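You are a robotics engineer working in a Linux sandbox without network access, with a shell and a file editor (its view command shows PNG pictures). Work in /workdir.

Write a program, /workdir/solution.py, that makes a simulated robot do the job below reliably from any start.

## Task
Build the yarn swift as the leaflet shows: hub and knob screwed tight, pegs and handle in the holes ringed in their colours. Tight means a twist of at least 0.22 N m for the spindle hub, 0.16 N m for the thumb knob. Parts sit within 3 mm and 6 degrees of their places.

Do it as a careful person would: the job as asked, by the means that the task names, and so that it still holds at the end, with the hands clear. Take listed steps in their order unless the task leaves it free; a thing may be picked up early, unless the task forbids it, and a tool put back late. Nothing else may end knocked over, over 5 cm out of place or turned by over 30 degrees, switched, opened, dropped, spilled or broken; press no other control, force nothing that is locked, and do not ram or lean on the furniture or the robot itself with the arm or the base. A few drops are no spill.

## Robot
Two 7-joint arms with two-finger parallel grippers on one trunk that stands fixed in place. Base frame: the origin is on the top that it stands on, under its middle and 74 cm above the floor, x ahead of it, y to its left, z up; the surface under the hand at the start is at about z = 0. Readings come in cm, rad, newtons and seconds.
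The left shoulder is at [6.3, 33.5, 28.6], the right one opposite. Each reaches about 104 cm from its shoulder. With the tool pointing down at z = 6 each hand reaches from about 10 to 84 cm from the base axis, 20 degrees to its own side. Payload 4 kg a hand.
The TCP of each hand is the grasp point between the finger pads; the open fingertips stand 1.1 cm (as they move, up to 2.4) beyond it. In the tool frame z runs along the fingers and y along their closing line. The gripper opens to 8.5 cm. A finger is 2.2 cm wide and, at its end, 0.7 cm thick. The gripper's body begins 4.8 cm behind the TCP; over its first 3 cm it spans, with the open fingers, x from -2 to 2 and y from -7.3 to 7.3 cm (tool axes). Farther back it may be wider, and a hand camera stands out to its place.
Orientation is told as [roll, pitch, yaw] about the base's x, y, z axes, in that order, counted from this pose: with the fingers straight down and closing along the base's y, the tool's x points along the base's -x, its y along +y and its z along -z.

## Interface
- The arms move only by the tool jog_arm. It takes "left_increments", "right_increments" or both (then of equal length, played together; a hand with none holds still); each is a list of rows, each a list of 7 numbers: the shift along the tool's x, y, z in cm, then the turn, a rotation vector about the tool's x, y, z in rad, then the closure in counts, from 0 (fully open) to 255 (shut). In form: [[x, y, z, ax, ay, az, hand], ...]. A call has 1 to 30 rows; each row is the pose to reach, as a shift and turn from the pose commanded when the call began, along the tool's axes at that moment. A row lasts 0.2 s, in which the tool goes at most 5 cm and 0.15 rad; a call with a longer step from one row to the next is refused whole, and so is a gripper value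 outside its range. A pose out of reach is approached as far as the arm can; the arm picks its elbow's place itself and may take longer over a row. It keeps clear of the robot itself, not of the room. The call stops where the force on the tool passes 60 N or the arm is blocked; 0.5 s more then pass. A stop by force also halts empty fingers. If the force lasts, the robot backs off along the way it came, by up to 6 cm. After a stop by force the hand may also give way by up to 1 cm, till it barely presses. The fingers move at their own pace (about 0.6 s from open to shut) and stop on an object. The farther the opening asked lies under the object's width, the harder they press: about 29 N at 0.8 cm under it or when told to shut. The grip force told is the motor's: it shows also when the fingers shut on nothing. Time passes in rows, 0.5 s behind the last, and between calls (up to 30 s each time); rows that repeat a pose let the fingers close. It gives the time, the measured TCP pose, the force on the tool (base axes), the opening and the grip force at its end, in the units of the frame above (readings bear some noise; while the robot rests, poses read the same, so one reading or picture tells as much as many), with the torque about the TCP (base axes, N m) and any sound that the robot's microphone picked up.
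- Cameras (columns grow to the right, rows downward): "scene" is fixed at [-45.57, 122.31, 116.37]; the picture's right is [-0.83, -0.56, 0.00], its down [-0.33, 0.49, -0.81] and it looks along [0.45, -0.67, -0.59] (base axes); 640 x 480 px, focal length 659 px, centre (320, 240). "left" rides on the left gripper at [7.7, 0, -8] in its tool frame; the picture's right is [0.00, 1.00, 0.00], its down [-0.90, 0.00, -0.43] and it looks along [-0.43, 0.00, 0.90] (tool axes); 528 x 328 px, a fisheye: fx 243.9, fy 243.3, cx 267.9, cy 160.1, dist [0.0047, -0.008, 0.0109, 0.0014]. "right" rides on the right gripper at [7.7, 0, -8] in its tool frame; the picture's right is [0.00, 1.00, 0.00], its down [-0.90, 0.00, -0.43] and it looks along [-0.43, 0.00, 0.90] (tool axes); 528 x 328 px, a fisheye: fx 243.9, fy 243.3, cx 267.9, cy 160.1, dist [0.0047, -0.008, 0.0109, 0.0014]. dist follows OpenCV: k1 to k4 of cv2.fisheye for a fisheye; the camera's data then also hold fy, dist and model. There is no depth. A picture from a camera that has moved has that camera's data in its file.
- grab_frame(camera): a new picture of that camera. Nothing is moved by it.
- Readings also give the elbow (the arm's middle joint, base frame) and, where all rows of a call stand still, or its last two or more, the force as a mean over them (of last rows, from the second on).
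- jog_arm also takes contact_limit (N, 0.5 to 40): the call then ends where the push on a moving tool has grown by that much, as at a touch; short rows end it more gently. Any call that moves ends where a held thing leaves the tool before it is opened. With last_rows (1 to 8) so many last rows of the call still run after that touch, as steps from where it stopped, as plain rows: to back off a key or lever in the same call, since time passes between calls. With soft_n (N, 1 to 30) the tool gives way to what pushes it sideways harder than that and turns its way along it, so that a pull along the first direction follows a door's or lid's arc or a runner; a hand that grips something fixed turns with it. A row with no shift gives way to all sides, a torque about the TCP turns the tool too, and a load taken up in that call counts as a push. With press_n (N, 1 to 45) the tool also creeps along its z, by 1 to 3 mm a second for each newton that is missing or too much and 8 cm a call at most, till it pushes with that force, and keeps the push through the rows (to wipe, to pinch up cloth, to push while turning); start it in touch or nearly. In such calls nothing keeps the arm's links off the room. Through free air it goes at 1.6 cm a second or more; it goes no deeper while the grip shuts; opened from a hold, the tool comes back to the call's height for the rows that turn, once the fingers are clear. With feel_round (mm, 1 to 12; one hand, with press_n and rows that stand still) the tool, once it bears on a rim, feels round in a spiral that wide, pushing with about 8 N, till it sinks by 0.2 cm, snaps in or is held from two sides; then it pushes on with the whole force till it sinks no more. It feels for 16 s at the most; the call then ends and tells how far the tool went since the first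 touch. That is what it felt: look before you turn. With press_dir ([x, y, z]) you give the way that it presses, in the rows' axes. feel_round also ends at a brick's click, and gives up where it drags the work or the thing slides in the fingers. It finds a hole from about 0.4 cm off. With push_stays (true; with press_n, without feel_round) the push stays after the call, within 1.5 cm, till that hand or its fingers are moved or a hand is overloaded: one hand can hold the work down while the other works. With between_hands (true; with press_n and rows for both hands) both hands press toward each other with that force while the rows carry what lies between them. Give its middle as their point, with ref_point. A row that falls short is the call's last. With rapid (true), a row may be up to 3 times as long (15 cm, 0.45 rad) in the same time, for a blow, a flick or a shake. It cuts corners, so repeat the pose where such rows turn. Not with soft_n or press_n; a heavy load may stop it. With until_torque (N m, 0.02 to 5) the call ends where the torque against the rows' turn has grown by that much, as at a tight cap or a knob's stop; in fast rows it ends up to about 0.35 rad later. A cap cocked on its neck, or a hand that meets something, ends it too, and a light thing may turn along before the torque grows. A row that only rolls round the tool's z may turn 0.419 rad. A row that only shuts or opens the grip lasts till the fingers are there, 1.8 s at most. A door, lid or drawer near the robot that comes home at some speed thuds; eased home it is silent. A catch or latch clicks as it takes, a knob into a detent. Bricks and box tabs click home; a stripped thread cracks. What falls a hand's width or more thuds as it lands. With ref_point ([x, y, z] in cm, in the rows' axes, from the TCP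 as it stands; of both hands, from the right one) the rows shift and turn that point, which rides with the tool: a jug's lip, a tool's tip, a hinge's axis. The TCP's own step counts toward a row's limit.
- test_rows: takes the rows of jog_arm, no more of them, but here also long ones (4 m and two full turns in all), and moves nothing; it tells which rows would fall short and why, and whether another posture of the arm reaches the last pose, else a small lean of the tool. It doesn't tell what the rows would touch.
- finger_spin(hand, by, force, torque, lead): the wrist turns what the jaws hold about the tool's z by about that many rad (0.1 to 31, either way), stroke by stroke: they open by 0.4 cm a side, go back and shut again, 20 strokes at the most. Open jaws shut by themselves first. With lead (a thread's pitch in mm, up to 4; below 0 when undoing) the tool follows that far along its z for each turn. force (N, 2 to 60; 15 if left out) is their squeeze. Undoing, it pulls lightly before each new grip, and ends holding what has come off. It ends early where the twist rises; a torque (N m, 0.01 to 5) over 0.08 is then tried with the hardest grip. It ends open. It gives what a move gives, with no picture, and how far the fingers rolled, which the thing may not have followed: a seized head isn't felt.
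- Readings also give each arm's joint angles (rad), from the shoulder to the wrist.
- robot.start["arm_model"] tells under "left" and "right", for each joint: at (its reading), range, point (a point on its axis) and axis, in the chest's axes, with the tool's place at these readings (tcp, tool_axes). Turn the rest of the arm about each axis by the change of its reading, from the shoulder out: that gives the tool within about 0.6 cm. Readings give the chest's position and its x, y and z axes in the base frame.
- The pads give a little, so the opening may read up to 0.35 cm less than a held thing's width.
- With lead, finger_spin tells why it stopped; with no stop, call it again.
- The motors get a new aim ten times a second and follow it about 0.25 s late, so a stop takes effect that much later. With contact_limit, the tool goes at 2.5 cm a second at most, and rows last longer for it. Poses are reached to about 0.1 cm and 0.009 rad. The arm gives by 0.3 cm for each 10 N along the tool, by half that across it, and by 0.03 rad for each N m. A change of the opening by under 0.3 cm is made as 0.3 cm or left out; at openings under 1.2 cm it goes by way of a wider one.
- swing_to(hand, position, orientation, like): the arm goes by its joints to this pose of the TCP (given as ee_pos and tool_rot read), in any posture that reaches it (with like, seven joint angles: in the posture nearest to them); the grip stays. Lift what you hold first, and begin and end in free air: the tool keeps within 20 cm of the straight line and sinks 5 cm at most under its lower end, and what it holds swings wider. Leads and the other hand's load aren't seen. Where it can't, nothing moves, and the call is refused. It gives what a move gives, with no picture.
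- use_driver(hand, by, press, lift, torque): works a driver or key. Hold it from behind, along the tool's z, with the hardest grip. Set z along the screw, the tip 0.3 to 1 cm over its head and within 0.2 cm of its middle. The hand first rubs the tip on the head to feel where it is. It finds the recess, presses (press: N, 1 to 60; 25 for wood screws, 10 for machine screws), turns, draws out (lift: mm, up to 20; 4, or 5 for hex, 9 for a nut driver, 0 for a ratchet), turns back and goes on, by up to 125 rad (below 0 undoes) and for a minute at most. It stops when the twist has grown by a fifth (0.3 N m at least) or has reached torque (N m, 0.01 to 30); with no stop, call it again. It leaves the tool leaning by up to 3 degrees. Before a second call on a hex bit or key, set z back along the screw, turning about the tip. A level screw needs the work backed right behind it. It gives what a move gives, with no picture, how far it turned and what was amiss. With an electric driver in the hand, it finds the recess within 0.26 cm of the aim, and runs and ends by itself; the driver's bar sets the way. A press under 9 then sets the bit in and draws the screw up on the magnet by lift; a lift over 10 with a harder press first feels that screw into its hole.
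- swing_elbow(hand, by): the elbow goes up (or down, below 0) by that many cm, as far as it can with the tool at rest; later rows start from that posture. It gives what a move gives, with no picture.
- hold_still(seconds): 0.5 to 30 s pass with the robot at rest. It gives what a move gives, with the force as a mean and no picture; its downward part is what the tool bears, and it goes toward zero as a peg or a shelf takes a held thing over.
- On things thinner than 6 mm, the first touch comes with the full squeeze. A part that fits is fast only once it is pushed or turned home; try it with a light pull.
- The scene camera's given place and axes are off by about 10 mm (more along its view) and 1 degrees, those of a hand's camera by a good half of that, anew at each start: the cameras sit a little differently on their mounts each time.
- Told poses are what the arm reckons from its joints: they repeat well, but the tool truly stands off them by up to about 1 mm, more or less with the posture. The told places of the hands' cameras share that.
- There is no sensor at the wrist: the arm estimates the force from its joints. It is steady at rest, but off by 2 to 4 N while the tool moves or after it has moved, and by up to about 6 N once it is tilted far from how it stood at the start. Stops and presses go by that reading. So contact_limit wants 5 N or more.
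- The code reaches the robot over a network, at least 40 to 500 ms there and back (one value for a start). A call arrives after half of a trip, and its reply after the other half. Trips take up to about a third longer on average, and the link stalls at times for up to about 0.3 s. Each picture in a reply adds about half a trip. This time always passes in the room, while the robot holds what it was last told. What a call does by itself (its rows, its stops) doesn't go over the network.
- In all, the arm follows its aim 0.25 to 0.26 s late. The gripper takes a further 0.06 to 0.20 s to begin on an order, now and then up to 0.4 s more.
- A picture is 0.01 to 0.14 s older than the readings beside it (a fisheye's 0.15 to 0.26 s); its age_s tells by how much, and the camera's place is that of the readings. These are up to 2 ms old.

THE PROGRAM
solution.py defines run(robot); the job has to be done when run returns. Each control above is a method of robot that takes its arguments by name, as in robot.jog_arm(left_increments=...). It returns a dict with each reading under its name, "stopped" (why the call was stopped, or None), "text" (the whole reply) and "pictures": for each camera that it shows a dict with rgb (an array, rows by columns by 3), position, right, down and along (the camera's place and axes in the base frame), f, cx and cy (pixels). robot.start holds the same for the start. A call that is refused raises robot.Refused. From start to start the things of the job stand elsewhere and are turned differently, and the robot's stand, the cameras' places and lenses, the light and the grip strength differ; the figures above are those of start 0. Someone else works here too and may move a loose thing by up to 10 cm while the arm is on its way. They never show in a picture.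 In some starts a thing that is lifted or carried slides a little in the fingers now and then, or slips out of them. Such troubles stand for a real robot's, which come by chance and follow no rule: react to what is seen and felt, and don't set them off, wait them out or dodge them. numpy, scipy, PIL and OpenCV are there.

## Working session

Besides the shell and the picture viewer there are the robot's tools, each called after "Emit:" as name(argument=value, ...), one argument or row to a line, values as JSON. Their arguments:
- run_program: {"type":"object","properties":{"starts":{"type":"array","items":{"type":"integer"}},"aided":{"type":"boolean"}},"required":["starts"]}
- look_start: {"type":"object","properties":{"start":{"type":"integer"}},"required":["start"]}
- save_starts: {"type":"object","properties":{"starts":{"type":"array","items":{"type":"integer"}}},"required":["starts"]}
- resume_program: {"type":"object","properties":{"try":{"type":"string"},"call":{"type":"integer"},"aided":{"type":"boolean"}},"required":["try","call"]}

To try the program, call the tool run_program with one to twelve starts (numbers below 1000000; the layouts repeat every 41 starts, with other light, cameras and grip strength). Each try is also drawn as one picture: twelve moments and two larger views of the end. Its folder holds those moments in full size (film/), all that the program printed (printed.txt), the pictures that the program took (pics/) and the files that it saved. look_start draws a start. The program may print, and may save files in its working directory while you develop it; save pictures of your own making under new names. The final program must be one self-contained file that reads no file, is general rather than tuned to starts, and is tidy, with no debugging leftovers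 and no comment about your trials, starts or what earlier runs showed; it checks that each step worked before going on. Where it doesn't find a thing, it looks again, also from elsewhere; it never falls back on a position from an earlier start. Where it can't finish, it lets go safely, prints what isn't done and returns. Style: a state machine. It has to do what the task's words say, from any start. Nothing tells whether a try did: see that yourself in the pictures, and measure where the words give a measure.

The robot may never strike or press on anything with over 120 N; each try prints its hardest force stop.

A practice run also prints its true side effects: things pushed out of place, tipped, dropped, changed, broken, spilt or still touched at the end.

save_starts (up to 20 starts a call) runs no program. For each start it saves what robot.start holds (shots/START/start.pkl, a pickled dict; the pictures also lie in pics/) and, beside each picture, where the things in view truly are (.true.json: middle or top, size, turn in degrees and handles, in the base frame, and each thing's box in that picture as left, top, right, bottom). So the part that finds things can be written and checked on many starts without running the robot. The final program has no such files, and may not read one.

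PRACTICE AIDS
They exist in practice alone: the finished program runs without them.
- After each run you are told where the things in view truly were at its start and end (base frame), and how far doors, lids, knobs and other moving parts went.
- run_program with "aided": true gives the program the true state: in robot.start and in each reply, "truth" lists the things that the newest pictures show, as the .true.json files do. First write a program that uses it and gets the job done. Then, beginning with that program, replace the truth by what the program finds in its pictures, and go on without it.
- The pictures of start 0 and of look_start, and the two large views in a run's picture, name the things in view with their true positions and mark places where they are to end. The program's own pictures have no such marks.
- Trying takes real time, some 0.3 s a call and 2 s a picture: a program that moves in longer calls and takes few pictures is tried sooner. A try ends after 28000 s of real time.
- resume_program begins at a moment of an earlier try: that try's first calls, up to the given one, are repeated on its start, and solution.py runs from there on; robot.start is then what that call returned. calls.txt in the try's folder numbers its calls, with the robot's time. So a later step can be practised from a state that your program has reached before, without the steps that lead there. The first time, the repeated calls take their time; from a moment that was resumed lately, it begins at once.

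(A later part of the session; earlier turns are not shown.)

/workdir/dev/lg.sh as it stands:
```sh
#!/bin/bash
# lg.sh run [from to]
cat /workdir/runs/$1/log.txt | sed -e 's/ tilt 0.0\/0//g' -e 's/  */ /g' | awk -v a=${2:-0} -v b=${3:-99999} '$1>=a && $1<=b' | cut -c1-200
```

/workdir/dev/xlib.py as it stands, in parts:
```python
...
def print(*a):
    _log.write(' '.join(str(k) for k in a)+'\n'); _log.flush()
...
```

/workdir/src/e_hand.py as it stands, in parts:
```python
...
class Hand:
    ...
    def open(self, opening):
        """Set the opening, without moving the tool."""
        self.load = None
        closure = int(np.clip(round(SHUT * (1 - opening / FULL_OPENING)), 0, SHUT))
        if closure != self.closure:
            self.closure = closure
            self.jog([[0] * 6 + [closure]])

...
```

Emit:
run_program(
  starts=[41,44,53,69,70,43,42,48,50,60,64,55],
  aided=true,
)

```text
start 41: the program ran to its end; ended at 1135 s after 541 calls; force stops 0; side effects: none; picture: runs/033_start41/film.png
truly, at the start (base frame, cm): studded foot bar middle [25.3, -2.8, 2.1], turned -14.0 degrees; cross foot bar middle [31.9, 12.0, 1.4], turned -162.0 degrees; bearing ring middle [50.9, 36.4, 0.4], turned 87.0 degrees; bearing ring middle [17.7, 36.9, 0.4], turned 12.0 degrees; lower arm middle [35.7, 29.6, 1.1], turned 179.0 degrees; upper arm middle [28.6, -20.1, 1.1], turned -16.0 degrees; skein peg middle [28.7, -31.2, 5.8], turned 2.0 degrees; skein peg middle [33.2, -31.1, 5.8], turned 2.0 degrees; skein peg middle [37.7, -30.9, 5.8], turned 2.0 degrees; skein peg middle [42.2, -30.8, 5.8], turned 2.0 degrees; winding handle middle [17.9, -33.0, 2.7], turned 123.0 degrees; spindle hub middle [40.5, 43.2, 1.8], turned 40.0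 degrees; thumb knob middle [24.0, -41.6, 1.2], turned 84.0 degrees; yarn swift leaflet middle [65.6, 1.3, 13.3], turned -87.0 degrees; peg block middle [33.2, -31.1, 1.2], turned -88.0 degrees
truly, at the end (base frame, cm): studded foot bar middle [33.5, -1.0, 2.1], turned 3.0 degrees; cross foot bar middle [33.5, -1.0, 1.4], turned -87.0 degrees; bearing ring middle [33.5, -1.0, 9.1], turned 26.0 degrees; lower arm middle [33.5, -1.0, 7.6], turned -177.0 degrees; upper arm middle [33.5, -1.0, 7.6], turned 93.0 degrees; skein peg middle [32.9, 11.4, 12.1], turned 59.0 degrees; skein peg middle [46.0, -0.4, 12.1], turned 27.0 degrees; skein peg middle [21.0, -1.7, 12.1], turned 58.0 degrees; skein peg middle [34.1, -13.5, 12.1], turned 27.0 degrees; winding handle middle [32.6, 17.6, 10.0], turned 168.0 degrees; spindle hub middle [33.5, -1.0, 6.7], turned 149.0 degrees; thumb knob middle [33.5, -1.0, 10.7], turned 147.0 degrees; felt needle pad middle [28.5, 86.0, 0.8], turned 0.0 degrees
The yarn swift is built.

start 44: the program ran to its end; ended at 993 s after 531 calls; force stops 0; side effects: none; picture: runs/033_start44/film.png
truly, at the start (base frame, cm): studded foot bar middle [32.8, -0.3, 2.1], turned -84.0 degrees; cross foot bar middle [45.5, 0.8, 1.4], turned 113.0 degrees; bearing ring middle [13.3, 38.7, 0.4], turned -152.0 degrees; bearing ring middle [20.7, 5.5, 0.4], turned 118.0 degrees; lower arm middle [25.0, 19.7, 1.1], turned 176.0 degrees; upper arm middle [44.5, -22.7, 1.1], turned -3.0 degrees; skein peg middle [30.0, -33.0, 5.8], turned 0.0 degrees; skein peg middle [34.5, -33.0, 5.8], turned 0.0 degrees; skein peg middle [39.0, -33.0, 5.8], turned 0.0 degrees; skein peg middle [43.5, -33.0, 5.8], turned 0.0 degrees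; winding handle middle [42.8, -15.0, 2.7], turned 73.0 degrees; spindle hub middle [24.7, 32.0, 1.8], turned -92.0 degrees; thumb knob middle [34.4, -42.1, 1.2], turned -72.0 degrees; yarn swift leaflet middle [65.4, 3.9, 13.3], turned -92.0 degrees; peg block middle [34.5, -33.0, 1.2], turned -90.0 degrees
truly, at the end (base frame, cm): studded foot bar middle [27.3, -2.0, 2.1], turned -176.0 degrees; cross foot bar middle [27.2, -2.0, 1.4], turned 94.0 degrees; bearing ring middle [27.2, -1.9, 9.1], turned 125.0 degrees; lower arm middle [27.2, -2.0, 7.6], turned -176.0 degrees; upper arm middle [27.2, -2.0, 7.6], turned 94.0 degrees; skein peg middle [39.7, -1.1, 12.1], turned 54.0 degrees; skein peg middle [14.7, -2.7, 12.1], turned 81.0 degrees; skein peg middle [28.1, -14.5, 12.1], turned 50.0 degrees; spindle hub middle [27.3, -2.0, 6.7], turned 91.0 degrees; thumb knob middle [27.3, -2.0, 10.7], turned 2.0 degrees; felt needle pad middle [28.5, 86.0, 0.8], turned 0.0 degrees; yarn cone middle [25.5, 94.5, 3.2], turned 0.0 degrees; yarn cone middle [34.0, 94.5, 3.2], turned 0.0 degrees
The yarn swift is built.

start 53: the program ran to its end; ended at 1093 s after 565 calls; force stops 0; side effects: none; picture: runs/033_start53/film.png
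truly, at the start (base frame, cm): studded foot bar middle [30.7, 4.8, 2.1], turned 165.0 degrees; cross foot bar middle [39.2, 20.5, 1.4], turned -8.0 degrees; bearing ring middle [45.4, 29.9, 0.4], turned -88.0 degrees; bearing ring middle [30.6, 31.9, 0.4], turned 162.0 degrees; lower arm middle [32.3, 38.9, 1.1], turned 1.0 degrees; upper arm middle [29.5, -11.9, 1.1], turned -168.0 degrees; skein peg middle [29.3, -25.3, 5.8], turned -20.0 degrees; skein peg middle [33.5, -26.8, 5.8], turned -20.0 degrees; skein peg middle [37.7, -28.3, 5.8], turned -20.0 degrees; skein peg middle [42.0, -29.8, 5.8], turned -20.0 degrees; winding handle middle [48.8, -29.5, 2.7], turned -127.0 degrees; spindle hub middle [21.8, 49.2, 1.8], turned -6.0 degrees; thumb knob middle [16.0, -27.5, 1.2], turned -68.0 degrees; yarn swift leaflet middle [64.8, 5.8, 13.3], turned -93.0 degrees; peg block middle [33.5, -26.8, 1.2], turned -110.0 degrees
truly, at the end (base frame, cm): studded foot bar middle [27.6, 8.0, 2.1], turned -2.0 degrees; cross foot bar middle [27.6, 8.0, 1.4], turned 88.0 degrees; bearing ring middle [27.6, 8.0, 9.1], turned -133.0 degrees; lower arm middle [27.5, 8.0, 7.6], turned -2.0 degrees; upper arm middle [27.6, 8.0, 7.6], turned -92.0 degrees; skein peg middle [15.0, 8.4, 12.1], turned -26.0 degrees; skein peg middle [40.0, 7.5, 12.1], turned 15.0 degrees; skein peg middle [27.1, -4.5, 12.1], turned -13.0 degrees; skein peg middle [28.0, 20.5, 12.1], turned 36.0 degrees; winding handle middle [26.8, -10.6, 10.0], turned -80.0 degrees; spindle hub middle [27.6, 8.0, 6.7], turned -61.0 degrees; thumb knob middle [27.6, 8.0, 10.7], turned -18.0 degrees; felt needle pad middle [28.5, 96.0, 0.8], turned 0.0 degrees
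The yarn swift is built.

start 69: the program ran to its end; ended at 910 s after 516 calls; force stops 0; side effects: none; picture: runs/033_start69/film.png
truly, at the start (base frame, cm): studded foot bar middle [36.7, 19.6, 2.1], turned -140.0 degrees; cross foot bar middle [29.4, 56.3, 1.4], turned 42.0 degrees; bearing ring middle [54.3, 50.5, 0.4], turned 96.0 degrees; bearing ring middle [47.9, 44.6, 0.4], turned 41.0 degrees; lower arm middle [32.5, 38.8, 1.1], turned -1.0 degrees; upper arm middle [28.9, -12.2, 1.1], turned -2.0 degrees; skein peg middle [26.1, -21.2, 5.8], turned -4.0 degrees; skein peg middle [30.6, -21.6, 5.8], turned -4.0 degrees; skein peg middle [35.1, -21.9, 5.8], turned -4.0 degrees; skein peg middle [39.6, -22.2, 5.8], turned -4.0 degrees; winding handle middle [33.3, -27.3, 2.7], turned 61.0 degrees; spindle hub middle [15.7, 12.7, 1.8], turned 14.0 degrees; thumb knob middle [35.0, -1.8, 1.2], turned 142.0 degrees; peg block middle [30.6, -21.6, 1.2], turned -94.0 degrees; yarn swift leaflet middle [59.8, 13.4, 13.3], turned -88.0 degrees
truly, at the end (base frame, cm): studded foot bar middle [28.3, 12.5, 2.1], turned -116.0 degrees; cross foot bar middle [28.3, 12.5, 1.4], turned -25.0 degrees; bearing ring middle [28.3, 12.5, 9.1], turned 35.0 degrees; lower arm middle [28.3, 12.5, 7.6], turned -114.0 degrees; upper arm middle [28.3, 12.5, 7.6], turned -25.0 degrees; skein peg middle [23.1, 1.1, 12.1], turned 13.0 degrees; skein peg middle [33.4, 23.9, 12.1], turned 41.0 degrees; skein peg middle [39.7, 7.2, 12.1], turned 26.0 degrees; skein peg middle [16.9, 17.7, 12.1], turned 54.0 degrees; winding handle middle [45.2, 4.7, 10.0], turned 93.0 degrees; spindle hub middle [28.3, 12.5, 6.7], turned 138.0 degrees; thumb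 knob middle [28.3, 12.5, 10.7], turned 175.0 degrees; felt needle pad middle [23.5, 96.0, 0.8], turned 0.0 degrees
The yarn swift is built.

start 70: the program ran to its end; ended at 1148 s after 602 calls; force stops 0; side effects: none; picture: runs/033_start70/film.png
truly, at the start (base frame, cm): studded foot bar middle [36.2, 7.7, 2.1], turned -92.0 degrees; cross foot bar middle [17.5, 5.4, 1.4], turned 131.0 degrees; bearing ring middle [38.8, 45.5, 0.4], turned 168.0 degrees; bearing ring middle [59.3, 35.9, 0.4], turned 119.0 degrees; lower arm middle [33.6, 32.6, 1.1], turned 2.0 degrees; upper arm middle [47.2, -4.5, 1.1], turned 98.0 degrees; skein peg middle [24.7, -21.6, 5.8], turned 7.0 degrees; skein peg middle [29.1, -21.1, 5.8], turned 7.0 degrees; skein peg middle [33.6, -20.5, 5.8], turned 7.0 degrees; skein peg middle [38.1, -20.0, 5.8], turned 7.0 degrees; winding handle middle [38.7, -35.3, 2.7], turned 45.0 degrees; spindle hub middle [37.1, 39.5, 1.8], turned -179.0 degrees; thumb knob middle [30.8, -12.9, 1.2], turned -68.0 degrees; peg block middle [29.1, -21.1, 1.2], turned -83.0 degrees; yarn swift leaflet middle [64.3, 0.2, 13.3], turned -92.0 degrees
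truly, at the end (base frame, cm): studded foot bar middle [27.6, 10.2, 2.1], turned -51.0 degrees; cross foot bar middle [27.6, 10.2, 1.4], turned 39.0 degrees; bearing ring middle [27.6, 10.2, 9.1], turned 109.0 degrees; lower arm middle [27.6, 10.2, 7.6], turned -51.0 degrees; upper arm middle [27.6, 10.2, 7.6], turned 40.0 degrees; skein peg middle [18.0, 2.2, 12.1], turned 6.0 degrees; skein peg middle [37.2, 18.2, 12.1], turned 52.0 degrees; skein peg middle [35.5, 0.5, 12.1], turned 40.0 degrees; skein peg middle [19.7, 19.9, 12.1], turned 51.0 degrees; winding handle middle [41.9, 22.1, 10.0], turned 103.0 degrees; spindle hub middle [27.6, 10.2, 6.7], turned 145.0 degrees; thumb knob middle [27.6, 10.2, 10.7], turned -63.0 degrees; felt needle pad middle [28.5, 91.0, 0.8], turned 0.0 degrees; yarn cone middle [25.5, 99.5, 3.2], turned 0.0 degrees
PICK: the spindle hub isn't where it was
The yarn swift is built.

start 43: the program ran to its end; ended at 151 s after 107 calls; force stops 0; side effects: none; picture: runs/033_start43/film.png
truly, at the start (base frame, cm): studded foot bar middle [39.9, -16.4, 2.1], turned -101.0 degrees; cross foot bar middle [21.7, -2.0, 1.4], turned 47.0 degrees; bearing ring middle [32.6, 26.6, 0.4], turned 146.0 degrees; bearing ring middle [8.7, 16.1, 0.4], turned -96.0 degrees; lower arm middle [13.0, -2.3, 1.1], turned -137.0 degrees; upper arm middle [49.9, -34.1, 1.1], turned 52.0 degrees; skein peg middle [67.2, -37.1, 5.8], turned 60.0 degrees; skein peg middle [69.4, -33.2, 5.8], turned 60.0 degrees; skein peg middle [71.7, -29.3, 5.8], turned 60.0 degrees; skein peg middle [73.9, -25.4, 5.8], turned 60.0 degrees; winding handle middle [61.9, -48.3, 2.7], turned -130.0 degrees; spindle hub middle [19.1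, -16.8, 1.8], turned -96.0 degrees; thumb knob middle [30.2, -36.7, 1.2], turned 26.0 degrees; yarn swift leaflet middle [58.2, 5.5, 13.3], turned -45.0 degrees; peg block middle [69.4, -33.2, 1.2], turned -30.0 degrees
truly, at the end (base frame, cm): studded foot bar middle [38.1, -16.5, 2.1], turned -170.0 degrees; cross foot bar middle [38.1, -16.5, 1.4], turned 100.0 degrees; bearing ring middle [32.6, 26.6, 0.4], turned 146.0 degrees; bearing ring middle [8.7, 16.1, 0.4], turned -96.0 degrees; lower arm middle [13.0, -2.3, 1.1], turned -137.0 degrees; upper arm middle [49.9, -34.1, 1.1], turned 52.0 degrees; skein peg middle [67.2, -37.1, 5.8], turned 60.0 degrees; skein peg middle [69.4, -33.2, 5.8], turned 60.0 degrees; skein peg middle [71.7, -29.3, 5.8], turned 60.0 degrees; skein peg middle [73.9, -25.4, 5.8], turned 60.0 degrees; winding handle middle [61.9, -48.3, 2.7], turned -130.0 degrees; spindle hub middle [19.1, -16.8, 1.8], turned -96.0 degrees; thumb knob middle [30.2, -36.7, 1.2], turned 26.0 degrees
PICK: found no way to the spindle hub
PICK: found no way to the spindle hub
PICK: found no way to the spindle hub
PICK: found no way to the spindle hub
PICK: found no way to the spindle hub
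PICK: found no way to the spindle hub
PICK: found no way to the spindle hub
PICK: found no way to the spindle hub
PICK: found no way to the spindle hub
Not done: spindle hub, bearing ring, lower arm, upper arm, bearing ring, thumb knob, skein peg, skein peg, skein peg, skein peg, winding handle

start 42: the program ran to its end; ended at 1001 s after 544 calls; force stops 0; side effects: none; picture: runs/033_start42/film.png
truly, at the start (base frame, cm): studded foot bar middle [24.1, -10.1, 2.1], turned -175.0 degrees; cross foot bar middle [20.2, 15.9, 1.4], turned -1.0 degrees; bearing ring middle [43.5, 39.1, 0.4], turned 80.0 degrees; bearing ring middle [34.4, 36.1, 0.4], turned 179.0 degrees; lower arm middle [33.4, 22.9, 1.1], turned -1.0 degrees; upper arm middle [40.5, -32.0, 1.1], turned 6.0 degrees; skein peg middle [21.4, -40.7, 5.8], turned 5.0 degrees; skein peg middle [25.9, -40.3, 5.8], turned 5.0 degrees; skein peg middle [30.4, -39.9, 5.8], turned 5.0 degrees; skein peg middle [34.9, -39.5, 5.8], turned 5.0 degrees; winding handle middle [32.6, -18.0, 2.7], turned -2.0 degrees; spindle hub middle [43.7, 15.9, 1.8], turned -37.0 degrees; thumb knob middle [31.7, -2.2, 1.2], turned -165.0 degrees; yarn swift leaflet middle [60.4, -3.0, 13.3], turned -90.0 degrees; peg block middle [25.9, -40.3, 1.2], turned -85.0 degrees
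truly, at the end (base frame, cm): studded foot bar middle [28.4, -1.6, 2.1], turned 152.0 degrees; cross foot bar middle [28.4, -1.6, 1.4], turned 62.0 degrees; bearing ring middle [28.4, -1.6, 9.1], turned 22.0 degrees; lower arm middle [28.5, -1.6, 7.6], turned -28.0 degrees; upper arm middle [28.4, -1.6, 7.6], turned 62.0 degrees; skein peg middle [17.5, 4.3, 12.1], turned 111.0 degrees; skein peg middle [39.5, -7.5, 12.1], turned 66.0 degrees; skein peg middle [34.4, 9.4, 12.1], turned 87.0 degrees; skein peg middle [22.5, -12.6, 12.1], turned 70.0 degrees; winding handle middle [37.2, 14.8, 10.0], turned 27.0 degrees; spindle hub middle [28.4, -1.6, 6.7], turned 164.0 degrees; thumb knob middle [28.4, -1.6, 10.7], turned -71.0 degrees; felt needle pad middle [23.5, 81.0, 0.8], turned 0.0 degrees; yarn cone middle [29.0, 89.5, 3.2], turned 0.0 degrees; yarn cone middle [20.5, 89.5, 3.2], turned 0.0 degrees; peg block middle [25.8, -40.3, 1.2], turned -85.0 degrees
The yarn swift is built.

start 48: the program ran to its end; ended at 1075 s after 571 calls; force stops 0; side effects: none; picture: runs/033_start48/film.png
truly, at the start (base frame, cm): studded foot bar middle [31.1, -24.5, 2.1], turned -172.0 degrees; cross foot bar middle [39.1, 7.3, 1.4], turned -152.0 degrees; bearing ring middle [22.0, 2.0, 0.4], turned -56.0 degrees; bearing ring middle [24.6, 18.6, 0.4], turned -95.0 degrees; lower arm middle [21.0, 25.1, 1.1], turned -178.0 degrees; upper arm middle [51.1, -34.3, 1.1], turned 90.0 degrees; skein peg middle [31.8, -32.3, 5.8], turned -1.0 degrees; skein peg middle [36.3, -32.4, 5.8], turned -1.0 degrees; skein peg middle [40.8, -32.5, 5.8], turned -1.0 degrees; skein peg middle [45.3, -32.6, 5.8], turned -1.0 degrees; winding handle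 middle [16.9, -10.1, 2.7], turned -13.0 degrees; spindle hub middle [45.7, 38.9, 1.8], turned -26.0 degrees; thumb knob middle [31.0, -10.5, 1.2], turned -105.0 degrees; yarn swift leaflet middle [65.0, -4.4, 13.3], turned -88.0 degrees; peg block middle [36.3, -32.4, 1.2], turned -91.0 degrees
truly, at the end (base frame, cm): studded foot bar middle [37.2, -9.8, 2.1], turned -134.0 degrees; cross foot bar middle [37.2, -9.7, 1.4], turned 137.0 degrees; bearing ring middle [37.2, -9.8, 9.1], turned -126.0 degrees; lower arm middle [37.1, -9.8, 7.6], turned 47.0 degrees; upper arm middle [37.1, -9.8, 7.6], turned 137.0 degrees; skein peg middle [45.6, -0.6, 12.1], turned 44.0 degrees; skein peg middle [46.3, -18.2, 12.1], turned 13.0 degrees; skein peg middle [27.9, -1.3, 12.1], turned 58.0 degrees; skein peg middle [28.7, -19.0, 12.1], turned 28.0 degrees; winding handle middle [23.4, 2.8, 10.0], turned 14.0 degrees; spindle hub middle [37.2, -9.8, 6.7], turned -144.0 degrees; thumb knob middle [37.2, -9.8, 10.7], turned -95.0 degrees; felt needle pad middle [28.5, 81.0, 0.8], turned 0.0 degrees
The yarn swift is built.

start 50: the program ran to its end; ended at 1218 s after 623 calls; force stops 0; side effects: none; picture: runs/033_start50/film.png
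truly, at the start (base frame, cm): studded foot bar middle [22.1, -11.6, 2.1], turned 16.0 degrees; cross foot bar middle [48.5, -3.7, 1.4], turned 92.0 degrees; bearing ring middle [30.5, 1.3, 0.4], turned 109.0 degrees; bearing ring middle [36.7, 28.4, 0.4], turned -80.0 degrees; lower arm middle [25.7, 18.9, 1.1], turned -7.0 degrees; upper arm middle [36.0, -37.1, 1.1], turned 2.0 degrees; skein peg middle [30.9, -44.2, 5.8], turned -5.0 degrees; skein peg middle [35.4, -44.6, 5.8], turned -5.0 degrees; skein peg middle [39.9, -44.9, 5.8], turned -5.0 degrees; skein peg middle [44.4, -45.3, 5.8], turned -5.0 degrees; winding handle middle [47.0, -30.0, 2.7], turned 22.0 degrees; spindle hub middle [22.9, 29.6, 1.8], turned -151.0 degrees; thumb knob middle [41.2, -20.7, 1.2], turned 122.0 degrees; peg block middle [35.4, -44.6, 1.2], turned -95.0 degrees; yarn swift leaflet middle [63.6, 2.8, 13.3], turned -88.0 degrees
truly, at the end (base frame, cm): studded foot bar middle [25.0, -8.0, 2.1], turned 21.0 degrees; cross foot bar middle [24.9, -7.9, 1.4], turned 111.0 degrees; bearing ring middle [25.0, -7.9, 9.1], turned -131.0 degrees; lower arm middle [25.0, -7.9, 7.6], turned 21.0 degrees; upper arm middle [25.0, -7.9, 7.6], turned 111.0 degrees; skein peg middle [36.6, -3.5, 12.1], turned 66.0 degrees; skein peg middle [13.3, -12.4, 12.1], turned 96.0 degrees; skein peg middle [20.6, 3.8, 12.1], turned 100.0 degrees; skein peg middle [29.4, -19.6, 12.1], turned 54.0 degrees; winding handle middle [18.4, 9.5, 10.0], turned 88.0 degrees; spindle hub middle [25.0, -8.0, 6.7], turned -88.0 degrees; thumb knob middle [25.0, -8.0, 10.7], turned 179.0 degrees; felt needle pad middle [28.5, 76.0, 0.8], turned 0.0 degrees; yarn cone middle [34.0, 84.5, 3.2], turned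 0.0 degrees; yarn cone middle [34.0, 93.0, 3.2], turned 0.0 degrees; peg block middle [35.4, -44.6, 1.2], turned -95.0 degrees
INSERT: the upper arm doesn't go into its place
The yarn swift is built.

start 60: the program ran to its end; ended at 998 s after 558 calls; force stops 0; side effects: none; picture: runs/033_start60/film.png
truly, at the start (base frame, cm): studded foot bar middle [22.6, 12.9, 2.1], turned -89.0 degrees; cross foot bar middle [12.3, 2.1, 1.4], turned -81.0 degrees; bearing ring middle [15.4, 49.4, 0.4], turned -85.0 degrees; bearing ring middle [42.4, 34.0, 0.4], turned -72.0 degrees; lower arm middle [48.2, 44.1, 1.1], turned 169.0 degrees; upper arm middle [45.5, -4.8, 1.1], turned -91.0 degrees; skein peg middle [18.8, -20.5, 5.8], turned -15.0 degrees; skein peg middle [23.1, -21.7, 5.8], turned -15.0 degrees; skein peg middle [27.5, -22.9, 5.8], turned -15.0 degrees; skein peg middle [31.8, -24.1, 5.8], turned -15.0 degrees; winding handle middle [22.1, -34.8, 2.7], turned 55.0 degrees; spindle hub middle [38.0, 20.6, 1.8], turned 87.0 degrees; thumb knob middle [37.9, -30.8, 1.2], turned -41.0 degrees; yarn swift leaflet middle [60.2, 6.4, 13.3], turned -90.0 degrees; peg block middle [23.1, -21.7, 1.2], turned -105.0 degrees
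truly, at the end (base frame, cm): studded foot bar middle [29.0, 0.1, 2.1], turned -57.0 degrees; cross foot bar middle [29.0, 0.0, 1.4], turned -147.0 degrees; bearing ring middle [29.0, 0.1, 9.1], turned 169.0 degrees; lower arm middle [29.1, 0.1, 7.6], turned 122.0 degrees; upper arm middle [29.0, 0.1, 7.6], turned -148.0 degrees; skein peg middle [35.7, -10.5, 12.1], turned -1.0 degrees; skein peg middle [39.6, 6.8, 12.1], turned 14.0 degrees; skein peg middle [18.5, -6.6, 12.1], turned -15.0 degrees; skein peg middle [22.4, 10.6, 12.1], turned 26.0 degrees; winding handle middle [13.4, -9.9, 10.0], turned -4.0 degrees; thumb knob middle [29.0, 0.1, 10.7], turned 23.0 degrees; felt needle pad middle [23.5, 91.0, 0.8], turned 0.0 degrees; yarn cone middle [29.0, 99.5, 3.2], turned 0.0 degrees
PICK: the fingers found 0.0 cm where the thumb knob is 3.4 cm wide
PICK: the thumb knob isn't where it was
The yarn swift is built.

start 64: the program ran to its end; ended at 1203 s after 536 calls; force stops 0; side effects: none; picture: runs/033_start64/film.png
truly, at the start (base frame, cm): studded foot bar middle [38.3, 6.2, 2.1], turned 2.0 degrees; cross foot bar middle [38.6, 25.2, 1.4], turned -1.0 degrees; bearing ring middle [15.8, 22.6, 0.4], turned -118.0 degrees; bearing ring middle [33.8, 48.5, 0.4], turned 68.0 degrees; lower arm middle [41.6, 40.2, 1.1], turned 9.0 degrees; upper arm middle [21.9, -17.0, 1.1], turned 178.0 degrees; skein peg middle [28.7, -25.3, 5.8], turned -19.0 degrees; skein peg middle [32.9, -26.8, 5.8], turned -19.0 degrees; skein peg middle [37.2, -28.2, 5.8], turned -19.0 degrees; skein peg middle [41.4, -29.7, 5.8], turned -19.0 degrees; winding handle middle [27.8, -2.5, 2.7], turned -28.0 degrees; spindle hub middle [11.8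, 43.7, 1.8], turned 21.0 degrees; thumb knob middle [45.3, -8.3, 1.2], turned 43.0 degrees; yarn swift leaflet middle [64.5, 11.8, 13.3], turned -92.0 degrees; peg block middle [32.9, -26.8, 1.2], turned -109.0 degrees
truly, at the end (base frame, cm): studded foot bar middle [24.9, 9.1, 2.1], turned -43.0 degrees; cross foot bar middle [24.9, 9.1, 1.4], turned 47.0 degrees; bearing ring middle [24.9, 9.1, 9.1], turned -8.0 degrees; lower arm middle [24.9, 9.1, 7.6], turned -43.0 degrees; upper arm middle [24.9, 9.1, 7.6], turned -133.0 degrees; skein peg middle [34.1, 0.6, 12.1], turned -1.0 degrees; skein peg middle [15.7, 17.6, 12.1], turned 43.0 degrees; skein peg middle [16.4, -0.1, 12.1], turned 44.0 degrees; skein peg middle [33.4, 18.3, 12.1], turned 44.0 degrees; winding handle middle [12.3, -4.5, 10.0], turned -1.0 degrees; spindle hub middle [24.9, 9.1, 6.7], turned 110.0 degrees; thumb knob middle [24.9, 9.1, 10.7], turned 40.0 degrees
The yarn swift is built.

start 55: the program ran to its end; ended at 1158 s after 545 calls; force stops 0; side effects: none; picture: runs/033_start55/film.png
truly, at the start (base frame, cm): studded foot bar middle [37.8, -14.4, 2.1], turned -168.0 degrees; cross foot bar middle [26.8, 11.6, 1.4], turned 166.0 degrees; bearing ring middle [21.3, -1.0, 0.4], turned 92.0 degrees; bearing ring middle [48.7, 32.3, 0.4], turned -50.0 degrees; lower arm middle [34.0, 23.4, 1.1], turned 1.0 degrees; upper arm middle [40.5, -30.8, 1.1], turned 0.0 degrees; skein peg middle [26.0, -43.2, 5.8], turned 17.0 degrees; skein peg middle [30.3, -41.9, 5.8], turned 17.0 degrees; skein peg middle [34.7, -40.6, 5.8], turned 17.0 degrees; skein peg middle [39.0, -39.3, 5.8], turned 17.0 degrees; winding handle middle [37.5, -23.6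, 2.7], turned -65.0 degrees; spindle hub middle [44.9, 0.2, 1.8], turned -99.0 degrees; thumb knob middle [22.6, -24.8, 1.2], turned 59.0 degrees; yarn swift leaflet middle [65.9, -3.7, 13.3], turned -89.0 degrees; peg block middle [30.3, -41.9, 1.2], turned -73.0 degrees
truly, at the end (base frame, cm): studded foot bar middle [35.7, 1.4, 2.1], turned 156.0 degrees; cross foot bar middle [35.6, 1.4, 1.4], turned -114.0 degrees; bearing ring middle [35.6, 1.4, 9.1], turned -93.0 degrees; lower arm middle [35.6, 1.4, 7.6], turned -24.0 degrees; upper arm middle [35.6, 1.4, 7.6], turned 66.0 degrees; skein peg middle [40.7, 12.8, 12.1], turned 89.0 degrees; skein peg middle [24.2, 6.5, 12.1], turned 88.0 degrees; skein peg middle [47.0, -3.7, 12.1], turned 58.0 degrees; winding handle middle [43.1, 18.4, 10.0], turned -19.0 degrees; thumb knob middle [35.7, 1.4, 10.7], turned 93.0 degrees; felt needle pad middle [28.5, 81.0, 0.8], turned 0.0 degrees; yarn cone middle [25.5, 89.5, 3.2], turned 0.0 degrees; yarn cone middle [34.0, 89.5, 3.2], turned 0.0 degrees; peg block middle [30.4, -42.0, 1.2], turned -74.0 degrees; yarn cone middle [25.5, 98.0, 3.2], turned 0.0 degrees; yarn cone middle [34.0, 98.0, 3.2], turned 0.0 degrees
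The yarn swift is built.
```

```bash
cd /workdir; dev/lg.sh 033_start43 100 200 | cut -c1-330 | head -40; grep "test_rows" runs/033_start43/log.txt | tail -3 | cut -c1-500
```

```text
 101.6 set down -0.0
 104.6 confirm studded foot bar matched 0.95 like 1.0 sight 0.76 moved [0.09 0.05] [studded [-0. 0.08 -0.05] y0.3]
 104.6 BUILT studded foot bar
 104.6 PLAN cross foot bar
 104.6 saved, call 58 real 215.41
 104.6 try cross foot bar right 2.43 from [ 1.15 29.91 2.79 2.81 0. 0. ] to [ 0.34 34.99 2.79 4.55 0. 0. ] open 4.6 True True
 104.6 PICK cross foot bar
 107.9 confirm cross foot bar matched 0.84 like 1.0 sight 0.73 moved [0.11 0.1 ] [cross [-0.05 0.1 -0.05] y-0.2]
 112.6 grasp off [ 0.01 -0.01 -0.03]
 115.5 CARRY cross foot bar
 120.0 INSERT cross foot bar
 120.0 hold 1.96 1.96 slid [ 0.06 -0.06 0.09] 0.16 [cross [ 0.01 0.09 -0.12] y0.1 tilt 0.3/0]
 120.0 swift matched 0.58 like 0.83 [studded [ 0.01 0.04 -0.05] y0.3]
 120.0 swift matched 0.58 like 0.83 [studded [ 0.01 0.04 -0.05] y0.3]
 122.0 hold 1.94 1.94 slid [-0.01 -0. 0.01] 0.08 [cross [ 0.01 0.03 -0.06] y0.5 tilt 0.6/0]
 122.0 swift matched 0.53 like 0.83 [studded [ 0. 0.03 -0.05] y0.3]
 122.0 swift matched 0.53 like 0.83 [studded [ 0. 0.03 -0.05] y0.3]
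 123.7 over [ 0.02 -0.01 3.09]
 127.4 lowered -0.1 [-1.1 -1.4 0. ]
 127.4 CHECK cross foot bar
 130.4 swift matched 0.64 like 1.0 [studded [-0.05 0.07 -0.05] y0.5]
 130.4 swift matched 0.64 like 1.0 [studded [-0.05 0.08 -0.05] y0.5]
 130.4 sits cross foot bar [ 0.02 0.01 -0.07] matched 0.99 like 0.69 0.63 [cross [-0.03 0.07 -0.12] y0.3 tilt 0.3/0]
 130.4 BUILT cross foot bar
 130.4 PLAN spindle hub
 130.4 saved, call 76 real 262.67
 135.8 try spindle hub left 4.69 from [-1.3 50.04 2.89 2.79 -0.61 -0. ] to [-1.38 52.86 2.47 2.87 0.96 -0. ] open 5.38 False False
 135.8 try spindle hub left 5.34 from [-1.3 50.04 2.89 2.79 -0.61 -0. ] to [-1.33 59.58 2.47 2.82 0.96 -0. ] open 5.38 False False
 135.8 try spindle hub left 5.82 from [-1.3 49.88 2.92 2.79 -0.49 -0. ] to [-1.38 52.83 2.31 2.87 1.08 -0. ] open 5.38 True True
 135.8 PICK spindle hub
 137.4 test_rows left hand would fall short: row 29 (row 29: joint 6 at its end (1 is at the shoulder); short by 0.5 cm and 0.017 rad; another posture of the arm reaches the last pose)
 137.4 TROUBLE PICK found no way to the spindle hub
 137.4 RECOVER spindle hub
 138.3 SEARCH spindle hub
 138.3 PLAN spindle hub
 138.3 saved, call 82 real 272.75
 138.3 try spindle hub left 4.19 from [-1.3 50.04 2.89 2.79 -0.61 -0. ] to [-1.38 52.86 2.47 2.87 0.96 -0. ] open 5.38 False False
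 138.3 try spindle hub left 4.84 from [-1.3 50.04 2.89 2.79 -0.61 -0. ] to [-1.33 59.58 2.47 2.82 0.96 -0. ] open 5.38 False False
 138.3 try spindle hub left 5.32 from [-1.3 49.88 2.92 2.79 -0.49 -0. ] to [-1.38 52.83 2.31 2.87 1.08 -0. ] open 5.38 True True
 138.3 PICK spindle hub
 145.7 test_rows left hand would fall short: row 29 (row 29: joint 6 at its end (1 is at the shoulder); short by 0.5 cm and 0.017 rad; another posture of the arm reaches the last pose)
 147.2 test_rows left hand would fall short: row 29 (row 29: joint 6 at its end (1 is at the shoulder); short by 0.5 cm and 0.017 rad; another posture of the arm reaches the last pose)
 148.7 test_rows left hand would fall short: row 29 (row 29: joint 6 at its end (1 is at the shoulder); short by 0.5 cm and 0.017 rad; another posture of the arm reaches the last pose)
```

```bash
cd /workdir; for r in runs/033_*; do echo $r $(grep "plugged\|rubbed" $r/log.txt | awk '{printf "%s%s:%s ", ($2=="rubbed" ? "R":""), ($0 ~ /winding/ ? "H":"p"), $5}') "swing" $(grep -c " swing" $r/log.txt) "untangle" $(grep -c UNTANGLE $r/log.txt) "testrows" $(grep -c test_rows $r/log.txt) "inspect" $(grep inspect $r/log.txt | tail -5 | awk '{printf "%s/%s ",$(NF-1),$NF}'); done; grep -H "  hold " runs/033*/log.txt | sed -e 's/  */ /g' -e 's/runs\///' -e 's/\/log.txt//' | awk '{ for(i=1;i<=NF;i++) if($i=="hold"){a=$(i+1);b=$(i+2)}; if (b!="slid" && (a+0<1.2 || a!=b)) print }' | cut -c1-170; grep -n "TROUBLE" runs/033_start50/log.txt; cat /tmp/ps_*.txt | grep -c OK; grep BAD /tmp/ps_*.txt | cut -c1-260
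```

```text
runs/033_start41 p:0.01 p:-0.04 p:-0.01 p:0.05 H:0.0 swing 1 untangle 1 testrows 0 inspect 0.85/1.0 0.83/1.24 0.85/1.24 0.85/1.16 0.69/1.28
runs/033_start42 p:-0.18 p:-0.0 p:-0.05 p:0.05 H:0.02 swing 0 untangle 0 testrows 0 inspect 0.83/0.57 0.85/1.01 0.84/1.21 0.84/1.27 0.8/1.42
runs/033_start43 swing 0 untangle 0 testrows 9 inspect
runs/033_start44 p:-0.01 p:-0.04 p:0.49 Rp:-0.05 p:0.02 p:0.04 H:-0.02 swing 0 untangle 0 testrows 0 inspect 0.84/1.1 0.85/0.75 0.85/0.95 0.85/0.71 0.85/0.7
runs/033_start48 p:0.01 p:0.01 p:-0.02 p:0.03 H:-0.02 swing 1 untangle 1 testrows 0 inspect 0.82/0.57 0.85/0.97 0.85/1.28 0.84/1.18 0.76/1.31
runs/033_start50 p:-0.04 p:0.04 p:-0.09 p:0.31 H:0.01 swing 0 untangle 0 testrows 0 inspect 0.82/1.18 0.84/1.27 0.85/0.95 0.85/0.85 0.85/0.7
runs/033_start53 p:-0.08 p:-0.04 p:-0.08 p:0.34 Rp:-0.01 p:0.03 H:0.06 swing 0 untangle 0 testrows 4 inspect 0.83/0.6 0.85/0.95 0.85/0.7 0.85/1.02 0.85/0.71
runs/033_start55 p:0.0 p:-0.05 p:-0.05 p:-0.03 H:0.08 swing 1 untangle 1 testrows 0 inspect 0.84/0.94 0.83/1.01 0.85/1.15 0.85/1.26 0.85/0.7
runs/033_start60 p:-0.04 p:-0.01 p:-0.04 p:0.04 H:0.1 swing 0 untangle 1 testrows 2 inspect 0.85/1.27 0.84/1.24 0.84/1.11 0.85/0.79 0.79/0.65
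runs/033_start64 p:0.01 p:-0.01 p:0.0 p:0.03 H:-0.02 swing 0 untangle 1 testrows 0 inspect 0.85/1.07 0.85/0.87 0.85/1.23 0.84/1.17 0.85/1.37
runs/033_start69 p:0.22 p:0.06 p:-0.02 p:-0.01 H:0.03 swing 1 untangle 1 testrows 0 inspect 0.85/1.27 0.84/1.23 0.82/1.1 0.84/0.64 0.81/0.65
runs/033_start70 p:-0.0 p:-0.03 p:-0.04 p:-0.03 H:0.03 swing 1 untangle 1 testrows 0 inspect 0.83/1.09 0.78/0.55 0.85/1.17 0.85/1.27 0.83/1.42
033_start53: 179.5 hold 1.0 1.55 slid [-0.51 0.09 0.67] -30.11 [spindle [-0.09 0.26 -0.39] tilt 30.5/28]
229: 689.0 TROUBLE INSERT the upper arm doesn't go into its place
110
/tmp/ps_mvs1.txt:5 BAD 745s/50 spind> spind> MOVElower DROPupper1 DROPskein0 windi>  {'PLAN: found no way to take the skein peg': 9, 'Not done: skein peg, winding handle': 1}
/tmp/ps_mvs1.txt:20 BAD 710s/42 spind> DROPbeari1 MOVEbeari DROPskein0 MOVEskein TURN  {'PLAN: found no way to take the skein peg': 9, 'Not done: skein peg, winding handle': 1}
/tmp/ps_mvs1.txt:21 BAD 666s/38 MOVEstudd DROPbeari1 MOVEthumb DROPskein0  {'PLAN: found no way to take the skein peg': 9, 'Not done: skein peg, winding handle': 1}
/tmp/ps_mvs2.txt:1 BAD 828s/49 thumb> DROPthumb0 windi> spind> spind> MOVElower MOVEthumb thumb> DROPwindi0 TURN  {'PLAN: found no way to take the winding handle': 8, 'Not done: winding handle': 1}
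/tmp/ps_mvs2.txt:8 BAD 704s/40 spind> MOVEbeari DROPbeari1 DROPskein0 TURN  {'PLAN: found no way to take the skein peg': 9, 'Not done: skein peg, winding handle': 1}
/tmp/ps_mvs2.txt:11 BAD 710s/39 MOVEcross MOVEspind spind> DROPlower1 DROPskein0 TURN  {'PLAN: found no way to take the skein peg': 9, 'Not done: skein peg, winding handle': 1}
/tmp/ps_mvs2.txt:15 BAD 209s/17 MOVEspind  {'PLAN: found no way to take the spindle hub': 9, 'Not done: spindle hub, bearing ring, lower arm, upper arm, bearing ring, thumb knob, skein peg, skein peg, skein peg, skein peg, winding handle': 1}
/tmp/ps_vs2.txt:8 BAD 669s/38 spind> MOVEbeari DROPbeari1 DROPskein0  {'PLAN: found no way to take the skein peg': 9, 'Not done: skein peg, winding handle': 1}
/tmp/ps_vs2.txt:10 BAD 170s/20 spind> DROPspind0  {'PLAN: found no way to take the spindle hub': 8, 'Not done: spindle hub, bearing ring, lower arm, upper arm, bearing ring, thumb knob, skein peg, skein peg, skein peg, skein peg, winding handle': 1}
/tmp/ps_vs2.txt:11 BAD 716s/42 MOVEcross MOVEspind spind> DROPlower1 DROPskein0 TURN  {'PLAN: found no way to take the skein peg': 9, 'Not done: skein peg, winding handle': 1}
```

```bash
cd /workdir; dev/lg.sh 033_start50 600 760 | cut -c1-200 | grep -v saved; grep -h test_rows runs/033_start53/log.txt runs/033_start60/log.txt | cut -c1-250
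```

```text
 614.8 | ['the right tool went since the first touch: [-0.01, 0.05, -0.04]'] z 9.8 F [-2.2 -5.7 7.1]
 614.8 felt 0.49 [-0.1 -0.03]
 617.7 hold 2.0 2.0 slid [ 0. 0.01 -0.02] -2.11 [upper [-0.11 -0. -0.03] y0.2 tilt 1.8/2]
 617.7 swift matched 0.94 like 0.92 [studded [ 0.04 -0.05 -0.05] y-0.3] [lower [-0.06 0.07 0. ] y-0.3]
 619.6 hold 2.0 2.0 slid [ 0.03 -0.03 -0.01] -0.0 [upper [-0.1 0. 0.06] y-0.1 tilt 0.1/0]
 619.6 swift matched 0.9 like 0.9 [studded [ 0.02 -0.07 -0.05] y0.4] [lower [-0.07 0.05 0. ] y-0.3]
 621.3 over [0.02 0. 3.42]
 622.7 lowered 3.07 [-0.9 0.4 1.9]
 627.4 | ['the right tool went since the first touch: [-0.05, 0.03, -0.98]', 'stopped in row 5 (right hand): it sank and bears again, or is held from two sides'] z 11.35 F [1.7 1. 1.6]
 627.4 felt 2.06 [-0.02 0.1 ]
 633.3 | ['the right tool went since the first touch: [-0.09, 0.0, -0.89]', 'stopped in row 5 (right hand): it sank and bears again, or is held from two sides'] z 10.43 F [0.4 1.9 0. ]
 633.3 felt 1.14 [-0.12 0.1 ]
 636.0 hold 1.99 1.99 slid [ 0.03 0.01 -0.02] -3.66 [upper [-0.07 0.01 -0.05] y-0.5 tilt 3.4/4]
 636.0 swift matched 0.98 like 0.91 [studded [ 0.03 -0.08 -0.05] y-0.1] [lower [-0.07 0.06 0. ] y-0.3]
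 637.9 hold 2.0 2.0 slid [0. 0.02 0. ] -0.06 [upper [-0.06 0.08 0.04] y0.0 tilt 0.4/1]
 637.9 swift matched 0.9 like 0.9 [studded [ 0.05 -0.1 -0.05] y0.3] [lower [-0.05 0.04 0. ] y-0.3]
 639.6 over [ 0.01 -0.03 3.44]
 641.1 lowered 3.05 [-0.6 -0.7 -0.5]
 646.0 | ['the right tool went since the first touch: [0.04, -0.18, -1.37]', 'stopped in row 5 (right hand): it sank and bears again, or is held from two sides'] z 10.62 F [ 2.3 0.7 -0.7]
 646.0 felt 1.33 [ 0.05 -0.1 ]
 663.6 | ['the right tool went since the first touch: [0.49, -0.09, -0.43]'] z 9.74 F [ 4. -2.9 7.1]
 663.6 felt 0.45 [ 0.58 -0.32]
 666.4 hold 2.0 2.0 slid [0.04 0.01 0.01] -6.0 [upper [-0.04 -0. 0. ] y0.4 tilt 5.3/6]
 666.4 swift matched 0.99 like 0.93 [studded [ 0.04 -0.06 -0.05] y0.4] [lower [-0.06 0.08 0. ] y-0.4]
 668.5 hold 2.0 2.0 slid [ 0. -0. 0.03] -0.13 [upper [-0.04 0.02 -0.01] y-0.3 tilt 0.5/1]
 668.5 swift matched 1.0 like 0.89 [studded [ 0.05 -0.07 -0.05] y0.3] [lower [-0.05 0.08 0. ] y-0.4]
 670.2 over [0.06 0.05 3.4 ]
 671.6 lowered 3.03 [-0.2 -0.3 -0.4]
 681.0 | ['the right tool went since the first touch: [-0.05, 0.17, -1.01]', 'stopped in row 5 (right hand): it sank and bears again, or is held from two sides'] z 11.24 F [ 0. -1.7 -0.9]
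 681.0 felt 1.89 [0. 0.29]
 686.2 | ['the right tool went since the first touch: [0.0, 0.02, -1.17]', 'stopped in row 5 (right hand): it sank and bears again, or is held from two sides'] z 10.0 F [0.4 0. 3.6]
 686.2 felt 0.65 [-0.01 0.34]
 689.0 TROUBLE INSERT the upper arm doesn't go into its place
 689.0 RECOVER upper arm
 691.8 CARRY upper arm
 696.8 SET_DOWN upper arm
 696.8 hold 2.0 2.0 slid [0.09 0.02 0.03] -2.37 [upper [-0.1 0.06 0.02] y0.0 tilt 2.4/3]
 701.2 set down 0.04
 704.3 confirm upper arm matched 0.99 like 1.0 sight 0.77 moved [ 0.04 -0.04] [upper [-0.07 -0. 0. ] y0.0]
 704.3 PLAN upper arm
 704.3 SEARCH upper arm
 731.9 swift matched 0.93 like 0.9 [studded [ 0.19 -0.06 -0.05] y0.1] [lower [ 0.1 -0.04 0. ] y-0.4]
 731.9 PLAN upper arm
 731.9 try upper arm left 0.64 from [-0.46 28.46 2.7 2.81 -0. -0. ] to [-1.14 41.75 9.2 2.96 -0. -0. ] open 4.8 True True
 731.9 PICK upper arm
 737.5 confirm upper arm matched 0.95 like 0.97 sight 0.66 moved [ 0.13 -0.04] [upper [ 0.07 -0.05 0. ] y0.0]
 742.0 grasp off [ 0. 0. -0.02]
 745.1 CARRY upper arm
 749.5 INSERT upper arm
 749.5 hold 1.99 1.99 slid [ 0.02 -0.02 0.02] 0.14 [upper [ 0.11 -0.11 -0.01] y-0.5 tilt 0.2/0]
 749.5 swift matched 0.87 like 0.97 [studded [ 0.2 -0.07 -0.05] y-1.2] [lower [ 0.12 -0.06 0. ] y-0.4]
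 751.4 hold 1.98 1.98 slid [-0. 0.01 -0.01] 0.02 [upper [ 0.12 -0.03 -0.05] y-0.5 tilt 0.2/0]
 751.4 swift matched 0.87 like 0.95 [studded [ 0.19 -0.07 -0.05] y-1.6] [lower [ 0.11 -0.06 0. ] y-0.4]
 753.2 over [-0.03 -0.08 3.44]
 754.6 lowered 3.0 [ 0.4 0.6 -0.2]
 757.3 | ['the left tool went since the first touch: [0.0, 0.04, -1.06]', 'stopped in row 5 (left hand): it sank and bears again, or is held from two sides'] z 11.14 F [-1.3 0. -1.2]
 757.3 felt 1.94 [-0.04 -0.02]
 626.6 test_rows left hand would fall short: row 15, 16, 17, 18 (row 15: the arm would meet the other arm; short by 13.9 cm and 0.0 rad; another posture of the arm reaches the last pose)
 626.6 test_rows left hand would fall short: row 15, 16, 17, 18 (row 15: the arm would meet the other arm; short by 13.9 cm and 0.0 rad; another posture of the arm reaches the last pose)
 626.6 test_rows left hand would fall short: row 14, 15, 16, 17, 18 (row 14: the arm would meet the other arm; short by 13.9 cm and 0.0 rad; another posture of the arm reaches the last pose)
 626.6 test_rows left hand would fall short: row 14, 15, 16, 17, 18 (row 14: the arm would meet the other arm; short by 13.9 cm and 0.0 rad; another posture of the arm reaches the last pose)
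 142.8 test_rows left hand would fall short: row 28, 29, 30 (row 28: joint 4, 7 at its end (1 is at the shoulder); short by 8.9 cm and 0.0 rad; another posture of the arm reaches the last pose)
 142.8 test_rows left hand would fall short: row 28, 29, 30 (row 28: joint 4, 7 at its end (1 is at the shoulder); short by 5.4 cm and 0.017 rad; another posture of the arm reaches the last pose)
```

```bash
cd /workdir; dev/lg.sh 033_start50 550 615 | cut -c1-200 | grep -v "saved\|swift matched"; dev/lg.sh 033_start50 757 775 | cut -c1-200; cat > dev/t24.py <<'EOF'
import sys,glob
for d in sorted(sum([glob.glob(f'/workdir/runs/{a}*') for a in sys.argv[1:]],[])):
    out=[]
    for l in open(d+'/log.txt'):
        w=l.split()
        if len(w)>2 and w[1]=='INSERT' and w[2] not in('skein','winding'): out.append('  '+w[2][:2].upper())
        if len(w)>2 and w[1]=='lowered': out.append('L%.1f'%float(w[2]))
        if len(w)>2 and w[1]=='felt': out.append('f%.1f'%float(w[2]))
    print(d.split('/')[-1][4:],' '.join(out).replace('L-0.0','.').replace('L-0.1','.').replace('L0.0','.').replace('L0.1','.').replace('L-0.2','.'))
EOF
python3 dev/t24.py 032 033
```

```text
 551.1 elbow right [ 0.67 0.6 -0.81 1.85 0.58 1.19 0.12] [ 0.96 0.48 -0.36 1.87 0.34 1.07 0.37] 1.8
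 552.9 INSERT upper arm
 552.9 hold 1.95 1.95 slid [ 0.13 -0.14 -0.09] 0.27 [upper [-0.11 0.03 0.01] y-0.1 tilt 0.3/0]
 554.9 hold 1.97 1.97 slid [-0.02 -0.02 -0. ] 0.05 [upper [-0.15 -0.02 0.04] y-0.1 tilt 0.1/0]
 556.6 over [ 0.04 -0.08 3.42]
 559.0 lowered 1.93 [1.6 1.1 1.5]
 565.2 | ['the right tool went since the first touch: [-0.24, -0.02, -0.69]', 'stopped in row 5 (right hand): it sank and bears again, or is held from two sides'] z 10.52 F [ 1.1 0.2 -0.2]
 565.2 felt 1.23 [-0.23 0. ]
 582.8 | ['the right tool went since the first touch: [0.11, -0.19, -0.09]'] z 9.76 F [ 0.1 -0.7 9.2]
 582.8 felt 0.47 [-0.11 -0.18]
 585.6 hold 1.98 1.98 slid [ 0.08 -0.02 -0.02] -3.85 [upper [-0.14 0.01 0.02] y-0.4 tilt 3.8/4]
 587.5 hold 1.98 1.98 slid [-0.03 0.04 -0. ] -0.12 [upper [-0.07 0.06 0. ] y-0.3 tilt 0.1/0]
 589.3 over [-0.03 0.07 3.43]
 591.6 lowered 1.94 [ 0.1 -1.4 0.8]
 597.6 | ['the right tool went since the first touch: [-0.1, -0.06, -1.23]', 'stopped in row 5 (right hand): it sank and bears again, or is held from two sides'] z 9.86 F [1.9 0.6 0.6]
 597.6 felt 0.55 [-0.1 -0.1]
 614.8 | ['the right tool went since the first touch: [-0.01, 0.05, -0.04]'] z 9.8 F [-2.2 -5.7 7.1]
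 614.8 felt 0.49 [-0.1 -0.03]
 757.3 | ['the left tool went since the first touch: [0.0, 0.04, -1.06]', 'stopped in row 5 (left hand): it sank and bears again, or is held from two sides'] z 11.14 F [-1.3 0. -1.2]
 757.3 felt 1.94 [-0.04 -0.02]
 766.3 | ['the left tool went since the first touch: [0.72, 0.42, -0.01]'] z 9.13 F [-1.8 3. 8.1]
 766.3 felt -0.07 [0.72 0.46]
 766.3 CHECK upper arm
 769.8 swift matched 0.88 like 0.97 [studded [ 0.09 -0.05 -0.05] y-0.4] [lower [ 0.14 -0.07 0. ] y0.4]
 769.8 sits upper arm [-0.01 -0.01 -0.03] matched 0.83 like 0.97 0.61 [upper [ 0.12 -0.08 -0.03] y-0.4 tilt 0.2/0]
 769.8 BUILT upper arm
 769.8 PLAN bearing ring
 769.8 saved, call 361 real 1499.3
 769.8 try bearing ring left 1.03 from [-0.15 31.13 2.45 2.77 0. 0. ] to [-1.14 45.05 11.15 2.71 0. 0. ] open 4.9 True True
 769.8 PICK bearing ring
start10   CR .   SP .   BE L0.2   LO L3.1 f0.1   UP .   BE .   TH .
start11   CR .   SP .   BE L4.8 f-0.0   LO L4.1 f-0.1   UP L2.0 f0.0   BE .   TH .
start15   CR .   SP .   BE L2.3 f-0.1   LO L3.1 f-0.1   UP L0.2   BE .   TH .
start16   CR .   SP L0.3 f-0.2   BE .   LO L3.1 f-0.0   UP L2.0 f0.0   BE .   TH .
start20   CR .   SP L0.3 f-0.2   BE .   LO .   UP L1.9 f-0.1   BE .   TH .
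start21   CR .   SP L0.4 f-0.2   BE .   LO L3.1 f-0.1   UP .   BE .   TH .
start22   CR .   SP .   BE L4.8 f-0.1   LO L3.1 f2.5 f2.3 L0.2   UP .   BE L1.7 f-0.1   TH .
start24   CR .   SP L0.3 f-0.2   BE .   LO L3.1 f-0.1   UP L1.9 f-0.1   BE .   TH .
start25   CR .   SP L0.3 f-0.4   BE .   LO L3.1 f-0.1   UP L3.1 f-0.0   BE L0.2   TH .
start26   CR .   SP L0.4 f-0.2   BE .   LO .   UP .   BE .   TH .
start27   CR .   SP L0.4 f-0.2   BE .   LO L3.1 f0.0   UP .   BE .   TH .
start6   CR L2.5 f-0.1   SP .   BE .   LO .   UP .   BE .   TH .
start41   CR .   SP .   BE L3.8 f-0.1   LO L4.2 f-0.1   UP .   BE .   TH .
start42   CR .   SP .   BE .   LO .   UP .   BE L1.8 f-0.0   TH .
start43   CR .
start44   CR .   SP .   BE .   LO L3.0 f-0.1   UP L2.0 f-0.0   BE .   TH .
start48   CR .   SP L0.4 f-0.3   BE .   LO .   UP .   BE .   TH L0.2
start50   CR L2.5 f-0.2   SP L0.3 f-0.2   BE .   LO .   UP L1.9 f1.2 f0.5 L1.9 f0.6 f0.5 L3.1 f2.1 f1.1 L3.0 f1.3 f0.5 L3.0 f1.9 f0.7   UP L3.0 f1.9 f-0.1   BE .   TH .
start53   CR .   SP L0.5 f-0.1   BE L3.8 f0.0   LO L3.2 f0.0   UP L2.1 f0.1   BE L1.8 f0.0   TH .
start55   CR L1.1 f-0.1   SP .   BE .   LO L4.2 f0.0   UP L2.0 f0.0   BE L1.9 f0.0   TH .
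start60   CR L2.6 f1.5 f1.0 .   SP .   BE .   LO .   UP .   BE .   TH .
start64   CR .   SP L0.3 f-0.2   BE .   LO .   UP .   BE L1.8 f0.0   TH .
start69   CR L2.5 f-0.1   SP .   BE .   LO .   UP .   BE .   TH .
start70   CR .   SP .   BE .   LO .   UP L2.1 f0.1   BE .   TH .
```

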